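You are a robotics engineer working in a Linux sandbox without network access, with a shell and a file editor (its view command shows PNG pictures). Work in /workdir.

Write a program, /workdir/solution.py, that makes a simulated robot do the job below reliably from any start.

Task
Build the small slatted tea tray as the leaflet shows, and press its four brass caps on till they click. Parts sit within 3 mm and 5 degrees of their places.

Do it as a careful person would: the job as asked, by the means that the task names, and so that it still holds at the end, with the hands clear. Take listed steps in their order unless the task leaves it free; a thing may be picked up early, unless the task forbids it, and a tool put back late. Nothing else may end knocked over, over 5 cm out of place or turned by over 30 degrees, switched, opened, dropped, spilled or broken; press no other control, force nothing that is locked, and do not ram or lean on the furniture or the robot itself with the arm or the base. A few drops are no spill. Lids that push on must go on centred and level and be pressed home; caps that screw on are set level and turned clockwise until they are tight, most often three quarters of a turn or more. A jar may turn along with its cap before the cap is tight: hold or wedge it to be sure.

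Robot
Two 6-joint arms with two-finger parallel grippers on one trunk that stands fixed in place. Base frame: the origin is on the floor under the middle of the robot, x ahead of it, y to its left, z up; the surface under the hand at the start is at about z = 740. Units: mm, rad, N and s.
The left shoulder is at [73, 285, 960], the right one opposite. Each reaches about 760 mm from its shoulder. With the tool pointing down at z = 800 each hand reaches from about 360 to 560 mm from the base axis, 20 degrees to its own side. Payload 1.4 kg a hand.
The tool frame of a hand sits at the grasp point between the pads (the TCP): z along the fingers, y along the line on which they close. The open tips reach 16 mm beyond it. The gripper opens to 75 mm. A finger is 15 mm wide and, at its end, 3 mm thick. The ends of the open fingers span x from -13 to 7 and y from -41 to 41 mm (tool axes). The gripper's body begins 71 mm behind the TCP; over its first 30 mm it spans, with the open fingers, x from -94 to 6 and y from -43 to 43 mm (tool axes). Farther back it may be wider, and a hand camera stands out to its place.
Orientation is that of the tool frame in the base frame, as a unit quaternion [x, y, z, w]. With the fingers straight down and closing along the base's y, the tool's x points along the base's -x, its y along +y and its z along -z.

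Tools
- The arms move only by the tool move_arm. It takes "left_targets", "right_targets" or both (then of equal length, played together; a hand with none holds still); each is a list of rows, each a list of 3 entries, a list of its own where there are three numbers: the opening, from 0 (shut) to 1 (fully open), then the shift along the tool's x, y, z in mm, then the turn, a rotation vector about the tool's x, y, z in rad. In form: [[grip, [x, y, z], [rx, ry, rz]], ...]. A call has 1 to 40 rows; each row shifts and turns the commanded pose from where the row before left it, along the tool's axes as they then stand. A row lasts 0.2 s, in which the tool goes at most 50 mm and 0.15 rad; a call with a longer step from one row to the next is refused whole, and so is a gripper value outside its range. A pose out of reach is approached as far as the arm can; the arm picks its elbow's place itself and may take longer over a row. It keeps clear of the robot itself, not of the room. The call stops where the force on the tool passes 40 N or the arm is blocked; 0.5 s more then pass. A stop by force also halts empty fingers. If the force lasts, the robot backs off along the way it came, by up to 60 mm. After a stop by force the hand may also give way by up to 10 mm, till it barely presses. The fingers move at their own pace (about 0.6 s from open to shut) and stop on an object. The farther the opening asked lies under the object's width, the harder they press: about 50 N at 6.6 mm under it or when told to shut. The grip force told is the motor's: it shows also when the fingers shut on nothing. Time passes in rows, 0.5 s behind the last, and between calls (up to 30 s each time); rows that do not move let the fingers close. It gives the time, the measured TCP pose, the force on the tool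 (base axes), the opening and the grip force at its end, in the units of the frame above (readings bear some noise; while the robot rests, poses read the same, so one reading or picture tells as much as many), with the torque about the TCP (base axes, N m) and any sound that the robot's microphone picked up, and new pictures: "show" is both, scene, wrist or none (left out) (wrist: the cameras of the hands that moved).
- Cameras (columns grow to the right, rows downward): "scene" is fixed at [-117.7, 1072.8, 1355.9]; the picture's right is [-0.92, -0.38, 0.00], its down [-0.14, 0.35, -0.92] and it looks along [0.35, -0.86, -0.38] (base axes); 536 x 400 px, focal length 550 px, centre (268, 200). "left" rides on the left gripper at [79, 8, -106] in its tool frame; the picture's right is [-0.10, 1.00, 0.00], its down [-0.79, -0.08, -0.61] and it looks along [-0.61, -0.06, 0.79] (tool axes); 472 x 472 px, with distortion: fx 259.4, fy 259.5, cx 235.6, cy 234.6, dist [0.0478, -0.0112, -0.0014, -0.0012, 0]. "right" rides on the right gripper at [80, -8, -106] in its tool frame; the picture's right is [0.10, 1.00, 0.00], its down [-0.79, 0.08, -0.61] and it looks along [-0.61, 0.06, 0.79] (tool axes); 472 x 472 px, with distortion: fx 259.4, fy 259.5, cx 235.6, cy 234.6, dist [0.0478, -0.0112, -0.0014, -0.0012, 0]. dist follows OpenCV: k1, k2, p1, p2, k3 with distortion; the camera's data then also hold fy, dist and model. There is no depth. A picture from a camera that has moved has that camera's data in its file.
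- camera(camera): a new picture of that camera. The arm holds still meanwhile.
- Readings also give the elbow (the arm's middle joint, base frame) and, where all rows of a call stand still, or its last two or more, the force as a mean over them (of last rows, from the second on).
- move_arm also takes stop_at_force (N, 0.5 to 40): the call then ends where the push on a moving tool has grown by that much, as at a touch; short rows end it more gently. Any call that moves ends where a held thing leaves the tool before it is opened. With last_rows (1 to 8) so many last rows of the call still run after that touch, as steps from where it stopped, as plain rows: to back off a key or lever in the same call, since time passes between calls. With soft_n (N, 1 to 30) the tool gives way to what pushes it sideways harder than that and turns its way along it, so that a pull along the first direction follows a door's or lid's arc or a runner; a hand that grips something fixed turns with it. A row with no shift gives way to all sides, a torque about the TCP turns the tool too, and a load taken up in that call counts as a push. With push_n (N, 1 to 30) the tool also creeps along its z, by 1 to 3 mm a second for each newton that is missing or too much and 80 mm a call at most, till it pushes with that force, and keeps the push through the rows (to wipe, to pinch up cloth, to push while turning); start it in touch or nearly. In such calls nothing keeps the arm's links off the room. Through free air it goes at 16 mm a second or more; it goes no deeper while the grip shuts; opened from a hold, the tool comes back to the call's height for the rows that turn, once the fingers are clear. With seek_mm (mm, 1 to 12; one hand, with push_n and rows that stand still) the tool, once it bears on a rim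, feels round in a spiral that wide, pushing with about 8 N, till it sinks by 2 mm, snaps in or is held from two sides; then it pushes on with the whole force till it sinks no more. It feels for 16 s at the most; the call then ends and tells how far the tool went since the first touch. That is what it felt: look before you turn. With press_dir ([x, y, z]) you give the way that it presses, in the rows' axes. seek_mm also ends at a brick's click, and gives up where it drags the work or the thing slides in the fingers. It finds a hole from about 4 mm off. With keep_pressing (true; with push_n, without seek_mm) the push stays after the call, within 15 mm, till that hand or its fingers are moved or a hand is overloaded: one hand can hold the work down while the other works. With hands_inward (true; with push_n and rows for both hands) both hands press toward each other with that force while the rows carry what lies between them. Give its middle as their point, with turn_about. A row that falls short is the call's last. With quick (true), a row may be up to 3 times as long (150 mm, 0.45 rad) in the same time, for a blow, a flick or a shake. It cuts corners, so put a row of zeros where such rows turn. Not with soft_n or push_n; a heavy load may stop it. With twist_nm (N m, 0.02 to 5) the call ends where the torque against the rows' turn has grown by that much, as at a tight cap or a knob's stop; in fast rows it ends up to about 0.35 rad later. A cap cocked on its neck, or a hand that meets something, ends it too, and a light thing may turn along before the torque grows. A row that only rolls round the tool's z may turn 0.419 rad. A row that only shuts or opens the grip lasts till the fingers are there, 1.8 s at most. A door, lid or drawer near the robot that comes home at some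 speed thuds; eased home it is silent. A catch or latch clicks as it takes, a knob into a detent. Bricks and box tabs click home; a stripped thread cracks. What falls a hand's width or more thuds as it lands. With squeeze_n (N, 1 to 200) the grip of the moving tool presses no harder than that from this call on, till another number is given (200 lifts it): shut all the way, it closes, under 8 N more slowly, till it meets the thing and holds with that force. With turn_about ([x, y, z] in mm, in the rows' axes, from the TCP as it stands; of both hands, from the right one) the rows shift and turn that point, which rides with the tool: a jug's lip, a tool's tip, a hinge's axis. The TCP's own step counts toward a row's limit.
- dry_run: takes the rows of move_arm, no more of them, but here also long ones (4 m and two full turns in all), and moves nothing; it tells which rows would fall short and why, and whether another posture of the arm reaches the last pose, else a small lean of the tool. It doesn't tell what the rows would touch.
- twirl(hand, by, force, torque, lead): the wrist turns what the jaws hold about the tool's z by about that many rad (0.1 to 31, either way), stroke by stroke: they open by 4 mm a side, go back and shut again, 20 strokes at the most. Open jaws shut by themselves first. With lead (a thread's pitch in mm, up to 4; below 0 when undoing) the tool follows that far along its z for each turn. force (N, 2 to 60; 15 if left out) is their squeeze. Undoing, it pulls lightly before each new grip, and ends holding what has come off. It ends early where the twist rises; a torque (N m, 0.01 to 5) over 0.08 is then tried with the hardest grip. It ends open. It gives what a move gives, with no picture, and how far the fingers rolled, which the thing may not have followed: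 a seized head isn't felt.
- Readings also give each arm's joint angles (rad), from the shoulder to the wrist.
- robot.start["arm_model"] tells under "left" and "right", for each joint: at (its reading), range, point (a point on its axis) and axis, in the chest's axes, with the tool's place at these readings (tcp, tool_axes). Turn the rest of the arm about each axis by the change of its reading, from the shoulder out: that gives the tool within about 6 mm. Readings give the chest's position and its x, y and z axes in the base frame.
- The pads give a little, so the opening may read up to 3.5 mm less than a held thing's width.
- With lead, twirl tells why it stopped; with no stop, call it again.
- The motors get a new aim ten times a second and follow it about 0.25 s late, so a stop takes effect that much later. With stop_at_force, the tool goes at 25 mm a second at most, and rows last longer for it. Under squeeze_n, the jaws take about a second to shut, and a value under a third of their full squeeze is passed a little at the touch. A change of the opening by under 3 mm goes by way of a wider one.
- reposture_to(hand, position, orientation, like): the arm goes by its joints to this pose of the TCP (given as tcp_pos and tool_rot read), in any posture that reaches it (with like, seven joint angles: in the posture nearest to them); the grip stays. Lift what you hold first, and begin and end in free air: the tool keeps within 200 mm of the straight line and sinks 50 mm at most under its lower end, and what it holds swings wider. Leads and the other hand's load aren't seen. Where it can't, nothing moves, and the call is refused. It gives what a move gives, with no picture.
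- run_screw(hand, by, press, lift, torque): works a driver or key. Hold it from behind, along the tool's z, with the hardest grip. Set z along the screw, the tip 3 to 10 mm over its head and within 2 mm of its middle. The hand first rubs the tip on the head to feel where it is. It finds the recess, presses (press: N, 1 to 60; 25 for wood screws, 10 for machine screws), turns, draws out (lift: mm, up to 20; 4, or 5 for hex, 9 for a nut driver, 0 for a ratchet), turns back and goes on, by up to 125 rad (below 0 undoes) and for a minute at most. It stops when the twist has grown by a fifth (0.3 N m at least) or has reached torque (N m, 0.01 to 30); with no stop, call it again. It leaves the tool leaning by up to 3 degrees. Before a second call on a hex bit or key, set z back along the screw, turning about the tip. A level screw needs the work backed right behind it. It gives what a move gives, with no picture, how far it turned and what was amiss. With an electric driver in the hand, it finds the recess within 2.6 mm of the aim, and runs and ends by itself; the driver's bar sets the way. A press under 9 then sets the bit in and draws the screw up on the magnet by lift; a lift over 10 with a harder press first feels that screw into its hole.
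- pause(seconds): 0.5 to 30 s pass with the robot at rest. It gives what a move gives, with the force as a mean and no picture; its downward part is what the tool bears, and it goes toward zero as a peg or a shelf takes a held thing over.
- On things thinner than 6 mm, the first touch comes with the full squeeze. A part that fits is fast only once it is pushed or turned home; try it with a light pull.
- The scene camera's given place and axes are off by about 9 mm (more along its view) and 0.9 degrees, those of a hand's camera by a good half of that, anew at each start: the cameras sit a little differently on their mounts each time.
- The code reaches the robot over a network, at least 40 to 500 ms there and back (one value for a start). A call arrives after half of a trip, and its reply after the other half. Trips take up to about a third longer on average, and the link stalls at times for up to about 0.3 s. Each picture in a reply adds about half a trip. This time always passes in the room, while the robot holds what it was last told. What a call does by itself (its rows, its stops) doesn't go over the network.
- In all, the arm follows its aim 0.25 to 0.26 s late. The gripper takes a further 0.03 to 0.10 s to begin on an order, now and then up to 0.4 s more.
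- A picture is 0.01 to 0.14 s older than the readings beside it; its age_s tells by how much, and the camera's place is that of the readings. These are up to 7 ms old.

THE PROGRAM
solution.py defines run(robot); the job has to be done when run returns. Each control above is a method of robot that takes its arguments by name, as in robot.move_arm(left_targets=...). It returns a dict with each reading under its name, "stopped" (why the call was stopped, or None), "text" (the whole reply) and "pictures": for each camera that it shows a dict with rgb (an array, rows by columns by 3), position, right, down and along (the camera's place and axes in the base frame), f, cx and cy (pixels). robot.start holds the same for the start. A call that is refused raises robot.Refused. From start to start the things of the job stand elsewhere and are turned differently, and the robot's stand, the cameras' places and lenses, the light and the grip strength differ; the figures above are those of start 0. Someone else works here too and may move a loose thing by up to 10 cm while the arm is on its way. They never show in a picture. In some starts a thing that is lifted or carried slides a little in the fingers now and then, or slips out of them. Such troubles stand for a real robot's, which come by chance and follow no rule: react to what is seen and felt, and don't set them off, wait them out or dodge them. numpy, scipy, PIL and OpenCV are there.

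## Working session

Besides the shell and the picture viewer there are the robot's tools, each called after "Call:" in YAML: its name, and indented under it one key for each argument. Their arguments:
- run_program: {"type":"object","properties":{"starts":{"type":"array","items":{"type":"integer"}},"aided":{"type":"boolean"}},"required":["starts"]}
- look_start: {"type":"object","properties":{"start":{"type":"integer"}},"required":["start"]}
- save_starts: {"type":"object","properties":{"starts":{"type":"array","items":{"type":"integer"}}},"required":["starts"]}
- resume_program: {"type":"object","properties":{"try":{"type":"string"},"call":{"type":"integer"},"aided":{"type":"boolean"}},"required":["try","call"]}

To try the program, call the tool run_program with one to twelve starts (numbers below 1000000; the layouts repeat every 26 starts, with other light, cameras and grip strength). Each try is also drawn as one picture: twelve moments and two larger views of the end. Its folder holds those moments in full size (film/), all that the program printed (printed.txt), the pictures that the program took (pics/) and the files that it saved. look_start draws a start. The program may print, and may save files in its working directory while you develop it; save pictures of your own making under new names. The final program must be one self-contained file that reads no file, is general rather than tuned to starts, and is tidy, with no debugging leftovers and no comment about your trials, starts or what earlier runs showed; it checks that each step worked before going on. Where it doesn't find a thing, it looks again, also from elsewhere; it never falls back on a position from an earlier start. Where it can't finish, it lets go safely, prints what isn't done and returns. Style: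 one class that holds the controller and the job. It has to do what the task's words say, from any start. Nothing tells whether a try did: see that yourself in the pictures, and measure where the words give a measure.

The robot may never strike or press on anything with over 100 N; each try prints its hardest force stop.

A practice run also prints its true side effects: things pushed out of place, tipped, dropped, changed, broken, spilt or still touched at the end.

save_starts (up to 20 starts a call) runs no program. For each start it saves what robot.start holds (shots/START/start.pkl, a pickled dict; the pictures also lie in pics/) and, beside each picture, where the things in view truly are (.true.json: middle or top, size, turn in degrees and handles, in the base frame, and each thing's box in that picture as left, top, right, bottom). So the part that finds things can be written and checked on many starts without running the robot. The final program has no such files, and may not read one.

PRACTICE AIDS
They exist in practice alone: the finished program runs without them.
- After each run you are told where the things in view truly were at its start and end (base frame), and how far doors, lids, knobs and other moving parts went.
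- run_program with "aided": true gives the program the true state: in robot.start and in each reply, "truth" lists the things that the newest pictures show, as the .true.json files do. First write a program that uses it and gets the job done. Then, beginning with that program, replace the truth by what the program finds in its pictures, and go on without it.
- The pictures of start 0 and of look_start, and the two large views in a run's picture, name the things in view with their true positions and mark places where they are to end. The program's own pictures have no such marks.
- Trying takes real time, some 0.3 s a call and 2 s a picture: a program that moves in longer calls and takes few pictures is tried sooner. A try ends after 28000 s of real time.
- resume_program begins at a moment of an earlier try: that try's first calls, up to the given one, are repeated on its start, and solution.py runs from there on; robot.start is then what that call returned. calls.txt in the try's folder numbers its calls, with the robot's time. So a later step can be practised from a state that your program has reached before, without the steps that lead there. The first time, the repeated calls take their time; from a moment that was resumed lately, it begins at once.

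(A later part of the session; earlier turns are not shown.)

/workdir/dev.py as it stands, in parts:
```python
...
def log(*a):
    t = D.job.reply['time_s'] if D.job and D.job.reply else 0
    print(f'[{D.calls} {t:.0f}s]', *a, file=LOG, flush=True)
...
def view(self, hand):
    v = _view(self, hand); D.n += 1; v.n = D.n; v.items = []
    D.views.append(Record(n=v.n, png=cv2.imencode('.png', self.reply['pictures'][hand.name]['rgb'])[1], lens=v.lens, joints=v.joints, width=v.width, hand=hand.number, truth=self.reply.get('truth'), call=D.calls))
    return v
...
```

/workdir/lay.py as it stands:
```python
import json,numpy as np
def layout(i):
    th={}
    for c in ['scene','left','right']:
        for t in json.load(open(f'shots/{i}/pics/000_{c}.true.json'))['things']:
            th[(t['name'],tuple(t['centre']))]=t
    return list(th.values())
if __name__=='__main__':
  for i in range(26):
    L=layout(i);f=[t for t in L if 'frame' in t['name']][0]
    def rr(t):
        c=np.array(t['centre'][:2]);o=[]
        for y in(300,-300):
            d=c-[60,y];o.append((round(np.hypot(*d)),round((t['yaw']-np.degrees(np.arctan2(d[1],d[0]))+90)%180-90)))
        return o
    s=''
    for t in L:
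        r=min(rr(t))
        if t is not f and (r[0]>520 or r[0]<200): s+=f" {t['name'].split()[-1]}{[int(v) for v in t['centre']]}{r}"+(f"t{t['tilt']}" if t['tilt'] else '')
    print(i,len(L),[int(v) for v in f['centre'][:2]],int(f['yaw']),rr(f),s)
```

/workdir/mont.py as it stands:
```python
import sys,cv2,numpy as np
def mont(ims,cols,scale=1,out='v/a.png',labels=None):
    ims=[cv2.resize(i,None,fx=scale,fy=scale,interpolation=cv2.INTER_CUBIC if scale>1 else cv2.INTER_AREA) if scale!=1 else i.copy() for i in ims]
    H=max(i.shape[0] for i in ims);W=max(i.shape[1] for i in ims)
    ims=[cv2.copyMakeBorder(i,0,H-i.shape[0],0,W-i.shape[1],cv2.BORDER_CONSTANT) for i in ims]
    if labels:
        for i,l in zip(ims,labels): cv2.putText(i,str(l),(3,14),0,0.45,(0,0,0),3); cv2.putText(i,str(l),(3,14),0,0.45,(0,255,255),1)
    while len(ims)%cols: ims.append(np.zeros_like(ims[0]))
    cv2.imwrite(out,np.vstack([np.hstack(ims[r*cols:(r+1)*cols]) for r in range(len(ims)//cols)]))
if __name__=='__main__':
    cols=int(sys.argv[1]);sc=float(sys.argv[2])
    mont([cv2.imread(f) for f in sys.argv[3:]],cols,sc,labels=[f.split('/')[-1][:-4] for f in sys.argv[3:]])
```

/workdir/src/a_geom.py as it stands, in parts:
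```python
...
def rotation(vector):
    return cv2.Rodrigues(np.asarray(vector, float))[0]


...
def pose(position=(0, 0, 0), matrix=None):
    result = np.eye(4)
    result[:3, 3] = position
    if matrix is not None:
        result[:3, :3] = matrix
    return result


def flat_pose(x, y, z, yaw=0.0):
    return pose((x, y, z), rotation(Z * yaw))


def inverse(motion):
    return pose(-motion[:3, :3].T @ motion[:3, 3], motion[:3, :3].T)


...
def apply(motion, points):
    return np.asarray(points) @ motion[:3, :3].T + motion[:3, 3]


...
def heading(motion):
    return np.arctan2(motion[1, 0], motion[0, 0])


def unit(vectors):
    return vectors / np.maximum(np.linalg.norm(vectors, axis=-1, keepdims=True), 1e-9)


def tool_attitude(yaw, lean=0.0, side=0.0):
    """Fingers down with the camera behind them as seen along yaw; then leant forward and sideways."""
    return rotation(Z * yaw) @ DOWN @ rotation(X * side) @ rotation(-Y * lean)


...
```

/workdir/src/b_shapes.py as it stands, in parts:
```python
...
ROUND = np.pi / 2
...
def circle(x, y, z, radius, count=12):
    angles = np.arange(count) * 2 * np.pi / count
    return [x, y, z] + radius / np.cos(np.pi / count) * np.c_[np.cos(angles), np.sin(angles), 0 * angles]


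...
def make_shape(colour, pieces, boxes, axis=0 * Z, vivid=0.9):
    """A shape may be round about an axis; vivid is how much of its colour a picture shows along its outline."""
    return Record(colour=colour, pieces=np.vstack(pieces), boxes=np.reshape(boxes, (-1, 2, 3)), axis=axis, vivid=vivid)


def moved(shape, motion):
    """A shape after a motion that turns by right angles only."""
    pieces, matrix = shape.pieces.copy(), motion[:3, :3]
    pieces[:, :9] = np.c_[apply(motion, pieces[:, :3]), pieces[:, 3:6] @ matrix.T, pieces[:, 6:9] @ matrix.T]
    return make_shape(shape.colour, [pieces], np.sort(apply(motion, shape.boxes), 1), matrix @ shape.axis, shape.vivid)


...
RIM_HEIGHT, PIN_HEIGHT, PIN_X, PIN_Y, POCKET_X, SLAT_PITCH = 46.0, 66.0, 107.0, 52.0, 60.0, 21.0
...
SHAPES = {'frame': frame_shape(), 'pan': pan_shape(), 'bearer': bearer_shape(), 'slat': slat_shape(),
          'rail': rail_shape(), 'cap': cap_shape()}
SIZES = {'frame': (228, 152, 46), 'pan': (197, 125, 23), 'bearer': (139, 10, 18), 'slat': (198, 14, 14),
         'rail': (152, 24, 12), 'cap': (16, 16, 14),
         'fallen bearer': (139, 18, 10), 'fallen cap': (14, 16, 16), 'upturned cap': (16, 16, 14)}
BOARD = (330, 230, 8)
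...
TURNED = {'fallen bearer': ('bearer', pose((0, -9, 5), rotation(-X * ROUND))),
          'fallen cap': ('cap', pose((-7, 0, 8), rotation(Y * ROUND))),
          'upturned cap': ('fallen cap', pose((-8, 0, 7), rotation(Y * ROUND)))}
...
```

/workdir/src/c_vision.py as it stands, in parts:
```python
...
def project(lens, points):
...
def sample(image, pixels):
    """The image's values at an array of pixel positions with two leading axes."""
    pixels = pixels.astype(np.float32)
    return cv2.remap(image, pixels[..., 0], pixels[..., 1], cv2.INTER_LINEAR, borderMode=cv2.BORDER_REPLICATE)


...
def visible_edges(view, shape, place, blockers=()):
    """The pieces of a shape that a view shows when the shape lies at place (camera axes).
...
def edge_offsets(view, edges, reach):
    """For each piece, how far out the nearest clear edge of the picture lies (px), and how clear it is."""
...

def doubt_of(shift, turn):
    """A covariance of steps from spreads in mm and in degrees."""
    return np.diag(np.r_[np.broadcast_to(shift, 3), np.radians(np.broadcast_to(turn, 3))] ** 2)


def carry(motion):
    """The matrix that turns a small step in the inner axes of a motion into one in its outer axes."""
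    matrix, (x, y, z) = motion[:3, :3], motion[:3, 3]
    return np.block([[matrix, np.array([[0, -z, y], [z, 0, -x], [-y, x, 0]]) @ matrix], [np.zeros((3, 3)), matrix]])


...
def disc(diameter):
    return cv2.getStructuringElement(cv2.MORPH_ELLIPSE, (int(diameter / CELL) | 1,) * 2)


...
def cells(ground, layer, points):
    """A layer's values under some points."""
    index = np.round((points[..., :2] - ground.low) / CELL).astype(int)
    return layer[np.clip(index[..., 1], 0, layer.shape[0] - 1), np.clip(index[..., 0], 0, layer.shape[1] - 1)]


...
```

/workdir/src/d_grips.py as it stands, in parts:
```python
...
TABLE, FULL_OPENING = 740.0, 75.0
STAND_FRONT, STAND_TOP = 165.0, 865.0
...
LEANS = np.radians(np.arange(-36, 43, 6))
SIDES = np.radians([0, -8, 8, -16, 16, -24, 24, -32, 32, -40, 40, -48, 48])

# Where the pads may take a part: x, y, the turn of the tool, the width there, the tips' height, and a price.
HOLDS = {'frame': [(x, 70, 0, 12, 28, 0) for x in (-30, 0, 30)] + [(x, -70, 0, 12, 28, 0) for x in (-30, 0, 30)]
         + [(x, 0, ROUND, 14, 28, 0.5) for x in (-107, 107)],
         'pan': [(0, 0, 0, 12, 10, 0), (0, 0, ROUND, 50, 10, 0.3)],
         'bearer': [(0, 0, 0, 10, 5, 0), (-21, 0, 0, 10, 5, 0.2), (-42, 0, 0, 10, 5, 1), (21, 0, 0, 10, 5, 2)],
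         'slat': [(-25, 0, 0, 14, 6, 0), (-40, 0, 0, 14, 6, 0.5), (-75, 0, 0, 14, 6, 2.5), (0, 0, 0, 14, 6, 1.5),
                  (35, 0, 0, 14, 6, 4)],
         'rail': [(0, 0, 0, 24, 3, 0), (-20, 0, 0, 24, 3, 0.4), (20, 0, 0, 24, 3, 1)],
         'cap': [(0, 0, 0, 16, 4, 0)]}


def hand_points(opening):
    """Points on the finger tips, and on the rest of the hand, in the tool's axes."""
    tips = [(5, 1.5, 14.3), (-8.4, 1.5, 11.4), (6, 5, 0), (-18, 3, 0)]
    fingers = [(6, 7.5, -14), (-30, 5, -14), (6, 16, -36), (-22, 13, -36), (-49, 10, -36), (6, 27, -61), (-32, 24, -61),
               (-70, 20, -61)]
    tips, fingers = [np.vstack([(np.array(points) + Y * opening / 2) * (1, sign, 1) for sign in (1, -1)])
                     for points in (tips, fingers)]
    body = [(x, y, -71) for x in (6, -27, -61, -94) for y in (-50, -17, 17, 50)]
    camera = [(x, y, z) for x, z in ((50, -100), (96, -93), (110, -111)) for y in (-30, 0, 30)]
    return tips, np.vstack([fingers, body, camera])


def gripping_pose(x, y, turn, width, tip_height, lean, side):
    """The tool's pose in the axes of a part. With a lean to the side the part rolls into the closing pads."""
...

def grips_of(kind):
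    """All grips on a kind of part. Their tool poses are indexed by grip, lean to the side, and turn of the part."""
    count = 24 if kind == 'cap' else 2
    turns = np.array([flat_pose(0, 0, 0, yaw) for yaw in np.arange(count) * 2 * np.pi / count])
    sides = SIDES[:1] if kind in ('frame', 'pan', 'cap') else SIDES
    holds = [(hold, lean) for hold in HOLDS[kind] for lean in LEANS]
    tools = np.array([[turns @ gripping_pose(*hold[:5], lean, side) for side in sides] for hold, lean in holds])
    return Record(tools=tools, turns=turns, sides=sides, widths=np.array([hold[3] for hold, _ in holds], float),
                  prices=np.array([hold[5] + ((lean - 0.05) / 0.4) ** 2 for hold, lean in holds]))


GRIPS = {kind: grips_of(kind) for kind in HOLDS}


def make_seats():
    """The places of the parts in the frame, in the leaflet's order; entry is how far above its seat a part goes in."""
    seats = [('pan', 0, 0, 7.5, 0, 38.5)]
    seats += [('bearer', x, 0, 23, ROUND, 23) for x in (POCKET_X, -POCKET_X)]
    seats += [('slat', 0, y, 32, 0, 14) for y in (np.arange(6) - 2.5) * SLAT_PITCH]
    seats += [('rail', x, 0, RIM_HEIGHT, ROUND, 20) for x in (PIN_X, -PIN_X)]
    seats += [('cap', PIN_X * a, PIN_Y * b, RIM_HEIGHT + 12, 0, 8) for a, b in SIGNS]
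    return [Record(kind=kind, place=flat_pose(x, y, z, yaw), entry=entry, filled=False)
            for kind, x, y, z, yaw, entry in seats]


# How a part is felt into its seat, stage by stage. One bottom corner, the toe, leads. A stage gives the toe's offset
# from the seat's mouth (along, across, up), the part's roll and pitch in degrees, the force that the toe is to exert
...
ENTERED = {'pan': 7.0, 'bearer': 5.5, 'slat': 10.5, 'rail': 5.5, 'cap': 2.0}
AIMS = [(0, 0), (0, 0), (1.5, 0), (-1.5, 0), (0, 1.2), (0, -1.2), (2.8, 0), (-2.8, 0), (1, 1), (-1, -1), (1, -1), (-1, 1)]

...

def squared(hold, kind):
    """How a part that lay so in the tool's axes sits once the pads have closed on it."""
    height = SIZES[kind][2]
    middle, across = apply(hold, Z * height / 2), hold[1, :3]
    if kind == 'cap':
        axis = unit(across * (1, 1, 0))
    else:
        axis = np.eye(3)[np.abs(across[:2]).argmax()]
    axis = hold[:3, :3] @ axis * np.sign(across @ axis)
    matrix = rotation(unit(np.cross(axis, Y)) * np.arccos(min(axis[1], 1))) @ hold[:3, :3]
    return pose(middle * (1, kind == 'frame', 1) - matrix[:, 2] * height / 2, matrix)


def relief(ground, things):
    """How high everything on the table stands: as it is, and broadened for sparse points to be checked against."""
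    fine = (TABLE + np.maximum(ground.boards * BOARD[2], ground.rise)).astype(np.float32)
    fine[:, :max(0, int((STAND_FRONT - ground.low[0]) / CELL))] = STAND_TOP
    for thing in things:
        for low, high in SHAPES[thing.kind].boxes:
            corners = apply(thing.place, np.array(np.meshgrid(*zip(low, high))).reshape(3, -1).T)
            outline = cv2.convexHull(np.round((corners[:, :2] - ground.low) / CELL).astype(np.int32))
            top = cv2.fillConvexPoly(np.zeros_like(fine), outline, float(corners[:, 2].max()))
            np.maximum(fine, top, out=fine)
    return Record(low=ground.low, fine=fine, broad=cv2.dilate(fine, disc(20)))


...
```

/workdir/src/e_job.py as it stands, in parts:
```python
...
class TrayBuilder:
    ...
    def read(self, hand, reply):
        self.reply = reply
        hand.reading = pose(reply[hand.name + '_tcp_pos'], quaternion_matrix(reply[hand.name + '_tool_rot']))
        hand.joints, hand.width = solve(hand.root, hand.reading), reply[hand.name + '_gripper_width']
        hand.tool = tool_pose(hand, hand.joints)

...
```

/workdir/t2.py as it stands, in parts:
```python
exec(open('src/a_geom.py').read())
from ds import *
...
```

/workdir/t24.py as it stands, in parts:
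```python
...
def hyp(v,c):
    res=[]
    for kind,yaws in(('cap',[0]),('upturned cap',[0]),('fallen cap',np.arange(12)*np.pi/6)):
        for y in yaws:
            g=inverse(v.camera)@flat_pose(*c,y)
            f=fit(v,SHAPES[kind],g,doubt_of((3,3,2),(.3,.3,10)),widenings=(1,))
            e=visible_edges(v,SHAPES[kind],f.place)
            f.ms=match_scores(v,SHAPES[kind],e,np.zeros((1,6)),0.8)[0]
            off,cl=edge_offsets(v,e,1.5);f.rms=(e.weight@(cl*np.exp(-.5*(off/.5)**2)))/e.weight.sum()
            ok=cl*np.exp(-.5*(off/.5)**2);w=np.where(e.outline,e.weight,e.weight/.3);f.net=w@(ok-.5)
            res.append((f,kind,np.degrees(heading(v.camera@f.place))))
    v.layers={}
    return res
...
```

View /workdir/v/a.png

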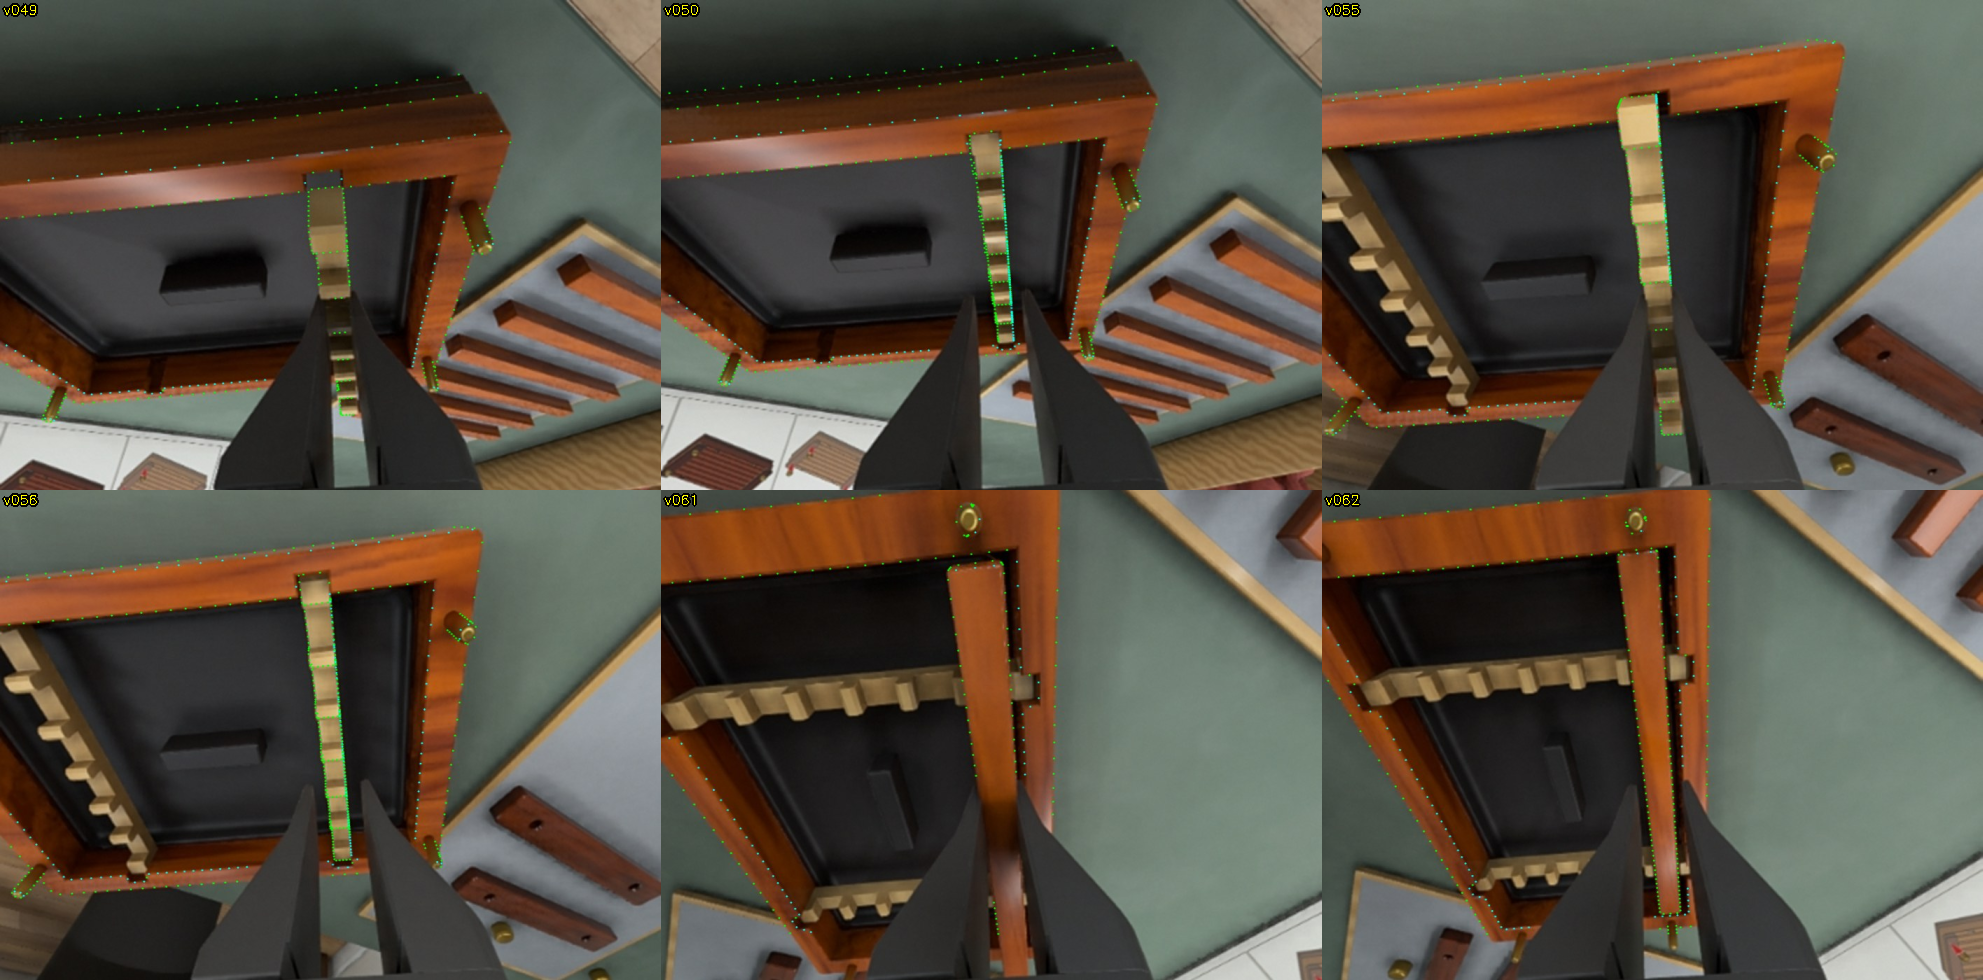

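```bash
cd /workdir && sed -i 's/t=min(T,key=lambda t:np.linalg.norm(apply(inverse(v.camera),t\[.centre.\])))/t=min(T,key=lambda t:np.linalg.norm(tool_pose(v.hand,v.joints)[:3,3]-t["centre"]))/; s/f.ms=match_scores(v,SHAPES\[kind\],e,np.zeros((1,6)),0.8)\[0\]/f.ms=0/; s/^            off,cl=/            if len(e.weight)<3: f.net=-99;f.rms=0;res.append((f,kind,0));continue\n            off,cl=/' t24.py && python3 t24.py | tail -12
```

```text
start19 51 0 -58 160  | cap m0.85 ms0.00 r0.73 net4.9 | uptu m0.75 ms0.00 r0.51 net-0.5 | fall m0.76 ms0.00 r0.63 net4.8 y-60
start19 52 0 -58 150  | cap m0.98 ms0.00 r0.90 net7.9 | uptu m0.87 ms0.00 r0.63 net2.8 | fall m0.85 ms0.00 r0.59 net2.0 y32
start19 53 0 -58 145  | cap m0.96 ms0.00 r0.84 net8.1 | uptu m0.75 ms0.00 r0.55 net-0.1 | fall m0.70 ms0.00 r0.58 net3.5 y32
start19 54 0 -58 159  | cap m0.82 ms0.00 r0.68 net3.2 | uptu m0.77 ms0.00 r0.47 net-4.2 | fall m0.86 ms0.00 r0.64 net2.8 y175
_start8 51 0 -40 202  | cap m0.87 ms0.00 r0.72 net4.0 | uptu m0.78 ms0.00 r0.50 net0.2 | fall m0.81 ms0.00 r0.59 net1.2 y121
_start8 52 0 -40 160  | cap m0.92 ms0.00 r0.77 net5.3 | uptu m0.81 ms0.00 r0.53 net-1.5 | fall m0.88 ms0.00 r0.63 net2.7 y-170
_start8 58 0 -140 205  | cap m0.82 ms0.00 r0.71 net3.9 | uptu m0.71 ms0.00 r0.50 net-2.1 | fall m0.88 ms0.00 r0.64 net2.1 y102
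_start8 59 0 -140 165  | cap m0.90 ms0.00 r0.76 net5.1 | uptu m0.81 ms0.00 r0.53 net-1.0 | fall m0.82 ms0.00 r0.61 net2.2 y-163
_start8 65 0 -109 203  | cap m0.84 ms0.00 r0.56 net1.1 | uptu m0.72 ms0.00 r0.44 net-3.4 | fall m0.87 ms0.00 r0.67 net2.7 y-156
_start8 66 0 -109 162  | cap m0.91 ms0.00 r0.78 net5.4 | uptu m0.78 ms0.00 r0.55 net0.1 | fall m0.81 ms0.00 r0.56 net1.3 y-155
_start6 51 0 -58 202  | cap m0.73 ms0.00 r0.47 net-0.5 | uptu m0.73 ms0.00 r0.38 net-6.5 | fall m0.71 ms0.00 r0.55 net0.8 y62
_start6 52 0 -58 161  | cap m0.85 ms0.00 r0.69 net3.9 | uptu m0.67 ms0.00 r0.40 net-3.2 | fall m0.78 ms0.00 r0.57 net1.5 y103
```

View /workdir/v/a.png

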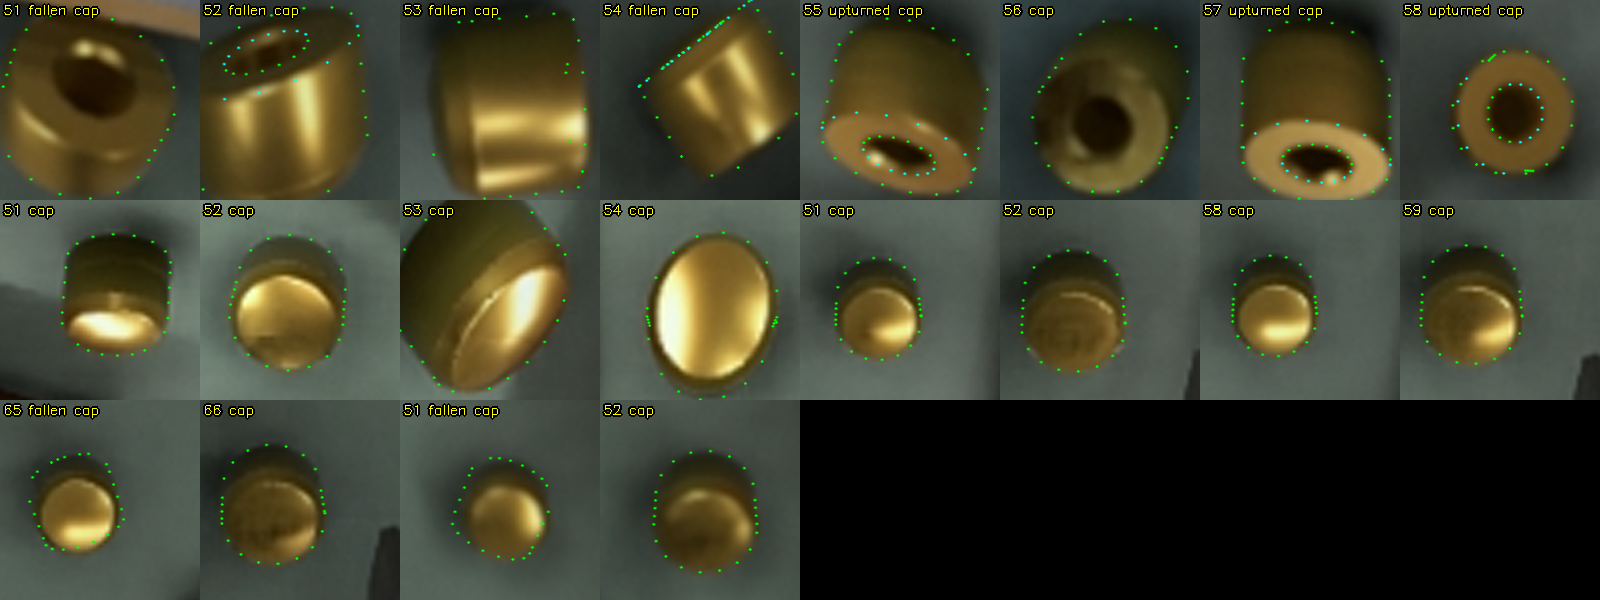

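```bash
cd /workdir && cp -r src src_ctx5 && python3 - <<'E'
s=open('src/c_vision.py').read()
# evidence for telling lies apart
s=s.replace('''def doubt_of(shift, turn):''','''def evidence(view, kind, place):
    """How much a view speaks for a thing lying so: its edges must be there, and a cap's hole must be dark."""
    shape = SHAPES[kind]
    edges = visible_edges(view, shape, place)
    if len(edges.weight) < 6:
        return 0.0
    offsets, clear = edge_offsets(view, edges, 1.5)
    total = (edges.weight / np.where(edges.outline, 1, 0.3)) @ (clear * np.exp(-2 * offsets ** 2) - 0.5)
    while kind in TURNED:
        kind, place = TURNED[kind][0], place @ TURNED[kind][1]
    facing = place[:3, 2] @ unit(place[:3, 3])
    if kind == 'cap' and facing > 0.3:
        rings = apply(place, [circle(0, 0, 0, radius) for radius in (2.0, 6.0)])
        hole, rim = np.log(sample(view.image, project(view.lens, rings))[..., 0] + 8)
        total += 12 * facing * (min(np.percentile(rim, 30) - np.median(hole), 1) - 0.35)
    return total


def doubt_of(shift, turn):''')
s=s.replace('''def carry(motion):''','''def loose_doubt(kind):
    """How well the place of a loose part is known before a close look."""
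    return doubt_of((5, 4, 3), (1.5, 2, min(520 / SIZES[kind][0], 12)))


def make_thing(kind, place):
    return Record(kind=kind, place=place, shape=SHAPES[kind], doubt=loose_doubt(kind), score=0.0, moves=0, sure=False)


def carry(motion):''')
open('src/c_vision.py','w').write(s)

s=open('src/a_geom.py').read()
s=s.replace('''def unit(vectors):''','''def between(start, end, count):
    """Evenly spaced poses from one level pose to another."""
    turn = heading(inverse(start) @ end)
    return np.array([flat_pose(*(start[:3, 3] + share * (end[:3, 3] - start[:3, 3])), heading(start) + share * turn)
                     for share in np.linspace(0, 1, count)])


def unit(vectors):''')
open('src/a_geom.py','w').write(s)

s=open('src/d_grips.py').read()
s=s[:s.index("# Where the pads may take")]+'''# Where the pads may take a part: x, y, the turn of the tool, the width there, the tips' height, and a price.
HOLDS = {'frame': [(x, y, 0, 12, 30, 0) for x in (-30, 0, 30) for y in (-70, 70)]
         + [(x, 0, ROUND, 14, 30, 0.5) for x in (-107, 107)],
         'pan': [(0, 0, 0, 12, 8, 0), (0, 0, ROUND, 50, 8, 0.3)],
         'bearer': [(0, 0, 0, 10, 5, 0), (-21, 0, 0, 10, 5, 0.2), (-42, 0, 0, 10, 5, 1), (21, 0, 0, 10, 5, 2),
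                    (-60, 0, 0, 10, 4, 8)],
         'slat': [(-25, 0, 0, 14, 7, 0), (-40, 0, 0, 14, 7, 0.5), (-75, 0, 0, 14, 7, 2.5), (0, 0, 0, 14, 7, 1.5),
                  (35, 0, 0, 14, 7, 4)],
         'rail': [(0, 0, 0, 24, 3, 0), (-20, 0, 0, 24, 3, 0.4), (20, 0, 0, 24, 3, 1)],
         'cap': [(0, 0, 0, 16, 4, 0)],
         'fallen bearer': [(0, 7, ROUND, 6, 1.5, 0), (0, 7, -ROUND, 6, 1.5, 0)]
         + [(x, 0, turn, 18, 2, 0) for x in (-40, 0, 40) for turn in (0, np.pi)],
         'fallen cap': [(2, 0, 0, 16, 2, 0), (2, 0, np.pi, 16, 2, 0)],
         'upturned cap': [(0, 0, 0, 16, 3, 0)]}


'''+s[s.index("def hand_points"):]
old=s[s.index("def grips_of"):s.index("GRIPS = ")]
new='''def grips_of(kind):
    """All grips on a kind of part. Their tool poses are indexed by grip, lean to the side, and turn of the part.

    A part that lies the wrong way is turned with a grip that leans far one way now, and the other way afterwards.
    """
    count = 24 if SHAPES[kind].axis[2] ** 2 > 0.5 else 1 if kind in TURNED else 2
    turns = np.array([flat_pose(0, 0, 0, yaw) for yaw in np.arange(count) * 2 * np.pi / count])
    sides = SIDES[:1] if kind in ('frame', 'pan') else SIDES
    holds = [(hold, lean) for hold in HOLDS[kind] for lean in LEANS]
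    tools = np.array([[turns @ gripping_pose(*hold[:5], lean, side) for side in sides] for hold, lean in holds])
    grips = Record(tools=tools, turns=turns, sides=sides, widths=np.array([hold[3] for hold, _ in holds], float),
                   prices=np.array([hold[5] + ((lean - 0.05) / 0.4) ** 2 for hold, lean in holds]))
    if kind in TURNED:
        after = (inverse(TURNED[kind][1]) @ tools[:, 0, 0])[:, 2, :3]
        lean = np.arctan2(-after[:, 0], -after[:, 2])
        excess = np.maximum(lean - LEANS[-1], LEANS[0] - lean)
        grips.turning = np.where((excess < 0.35) & (np.abs(after[:, 1]) < 0.1), (excess / 0.15) ** 2, np.inf)
    return grips


'''
s=s.replace(old,new)
s=s.replace("for y in (np.arange(6) - 2.5) * SLAT_PITCH]","for y in np.array([-2.5, 2.5, -1.5, 1.5, -0.5, 0.5]) * SLAT_PITCH]")
s=s.replace('''    """The places of the parts in the frame, in the leaflet's order; entry is how far above its seat a part goes in."""''',
'''    """The places of the parts in the frame, in the leaflet's order; entry is how far above its seat a part goes in.

    The outer slats come first: between the wall and a neighbour there is no room to open the fingers.
    """''')
s=s.replace('''# How a part is felt into''','''def tray_shape(seats):
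    """The frame with the parts that are in it."""
    bare = SHAPES['frame']
    shapes = [bare] + [moved(SHAPES[seat.kind], seat.place) for seat in seats if seat.filled]
    return make_shape(bare.colour, [shape.pieces for shape in shapes if shape.colour == bare.colour],
                      np.vstack([shape.boxes for shape in shapes]), vivid=bare.vivid)


# The ways in which a part seen from afar may turn out to lie, each with a turn about the vertical.
LIES = {'cap': [('cap', 0), ('upturned cap', 0)] + [('fallen cap', yaw) for yaw in np.arange(12) * np.pi / 6],
        'bearer': [('bearer', 0), ('fallen bearer', 0), ('fallen bearer', np.pi)]}


def plain_kind(kind):
    return kind.split()[-1]


# How a part is felt into''')
s=s.replace("AIMS = [(0, 0), (0, 0), (1.5, 0), (-1.5, 0), (0, 1.2), (0, -1.2), (2.8, 0), (-2.8, 0), (1, 1), (-1, -1), (1, -1), (-1, 1)]",
"AIMS = [(0, 0), (0, 0), (1.5, 0), (-1.5, 0), (0, 1.2), (0, -1.2), (2.8, 0), (-2.8, 0)]")
old=s[s.index("def squared"):s.index("def relief")]
new='''def squared(hold, kind):
    """How a part that lay so in the tool's axes sits once the pads have closed on it."""
    height = SIZES[kind][2]
    middle, across = apply(hold, Z * height / 2), hold[1, :3]
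    if len(GRIPS[kind].turns) > 2:
        hold = hold @ flat_pose(0, 0, 0, np.arctan2(-across[0], across[1]))
    axis = hold[:3, np.abs(hold[1, :2]).argmax()]
    axis = axis * np.sign(axis[1])
    matrix = rotation(unit(np.cross(axis, Y)) * np.arccos(min(axis[1], 1))) @ hold[:3, :3]
    return pose(middle * (1, 0, 1) - matrix[:, 2] * height / 2, matrix)


def turned_about(point, turn):
    return pose(point, rotation(turn)) @ pose(-point)


'''
s=s.replace(old,new)
s=s.replace("for low, high in SHAPES[thing.kind].boxes:","for low, high in thing.shape.boxes:")
s+='''

def level_spots(ground, taken, kind, random, count=120):
    """Some places where a part would lie flat, on the table or on a board, clear of the cells that are taken."""
    length, width, _ = SIZES[kind]
    x, y, yaw = random.uniform((STAND_FRONT + 40, -450, -np.pi), (580, 450, np.pi), (6000, 3)).T[..., None]
    along, across = np.reshape(np.meshgrid(*[np.linspace(-size / 2, size / 2, int(size / 12) + 2)
                                             for size in (length, width)]), (2, -1))
    points = np.stack([x + along * np.cos(yaw) - across * np.sin(yaw), y + along * np.sin(yaw) + across * np.cos(yaw)], -1)
    boards = cv2.blur(ground.boards.astype(np.float32), (11, 11))
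    under = cells(ground, boards, points)
    level = (under.min(1) > 0.99) | (under.max(1) < 0.01)
    free = ~cells(ground, cv2.dilate(taken.astype(np.uint8), disc(36)), points).any(1)
    return np.array([flat_pose(x[index, 0], y[index, 0], TABLE + BOARD[2] * under[index, 0], yaw[index, 0])
                     for index in np.flatnonzero(level & free)[:count]]).reshape(-1, 4, 4)
'''
open('src/d_grips.py','w').write(s)
E
cat > t25.py <<'E'
exec(open('off.py').read())
for k in TURNED:
    g=GRIPS[k];n=len(LEANS)
    print(k,g.tools.shape,[(i//n,round(np.degrees(LEANS[i%n])),round(g.turning[i],1)) for i in np.flatnonzero(np.isfinite(g.turning))])
t=pose(matrix=tool_attitude(0.3,0.5));print(t[2,:3],np.arctan2(-t[2,0],-t[2,2]))
E
python3 t25.py
```

```text
fallen bearer (112, 13, 1, 4, 4) [(np.int64(0), -36, np.float64(1.9)), (np.int64(0), -30, np.float64(4.4)), (np.int64(1), 36, np.float64(4.4)), (np.int64(1), 42, np.float64(1.9))]
fallen cap (28, 13, 1, 4, 4) [(np.int64(0), -36, np.float64(1.9)), (np.int64(0), -30, np.float64(4.4)), (np.int64(1), 36, np.float64(4.4)), (np.int64(1), 42, np.float64(1.9))]
upturned cap (14, 13, 24, 4, 4) [(np.int64(0), -36, np.float64(1.9)), (np.int64(0), -30, np.float64(4.4))]
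[-0.48  0.   -0.88] 0.5
```

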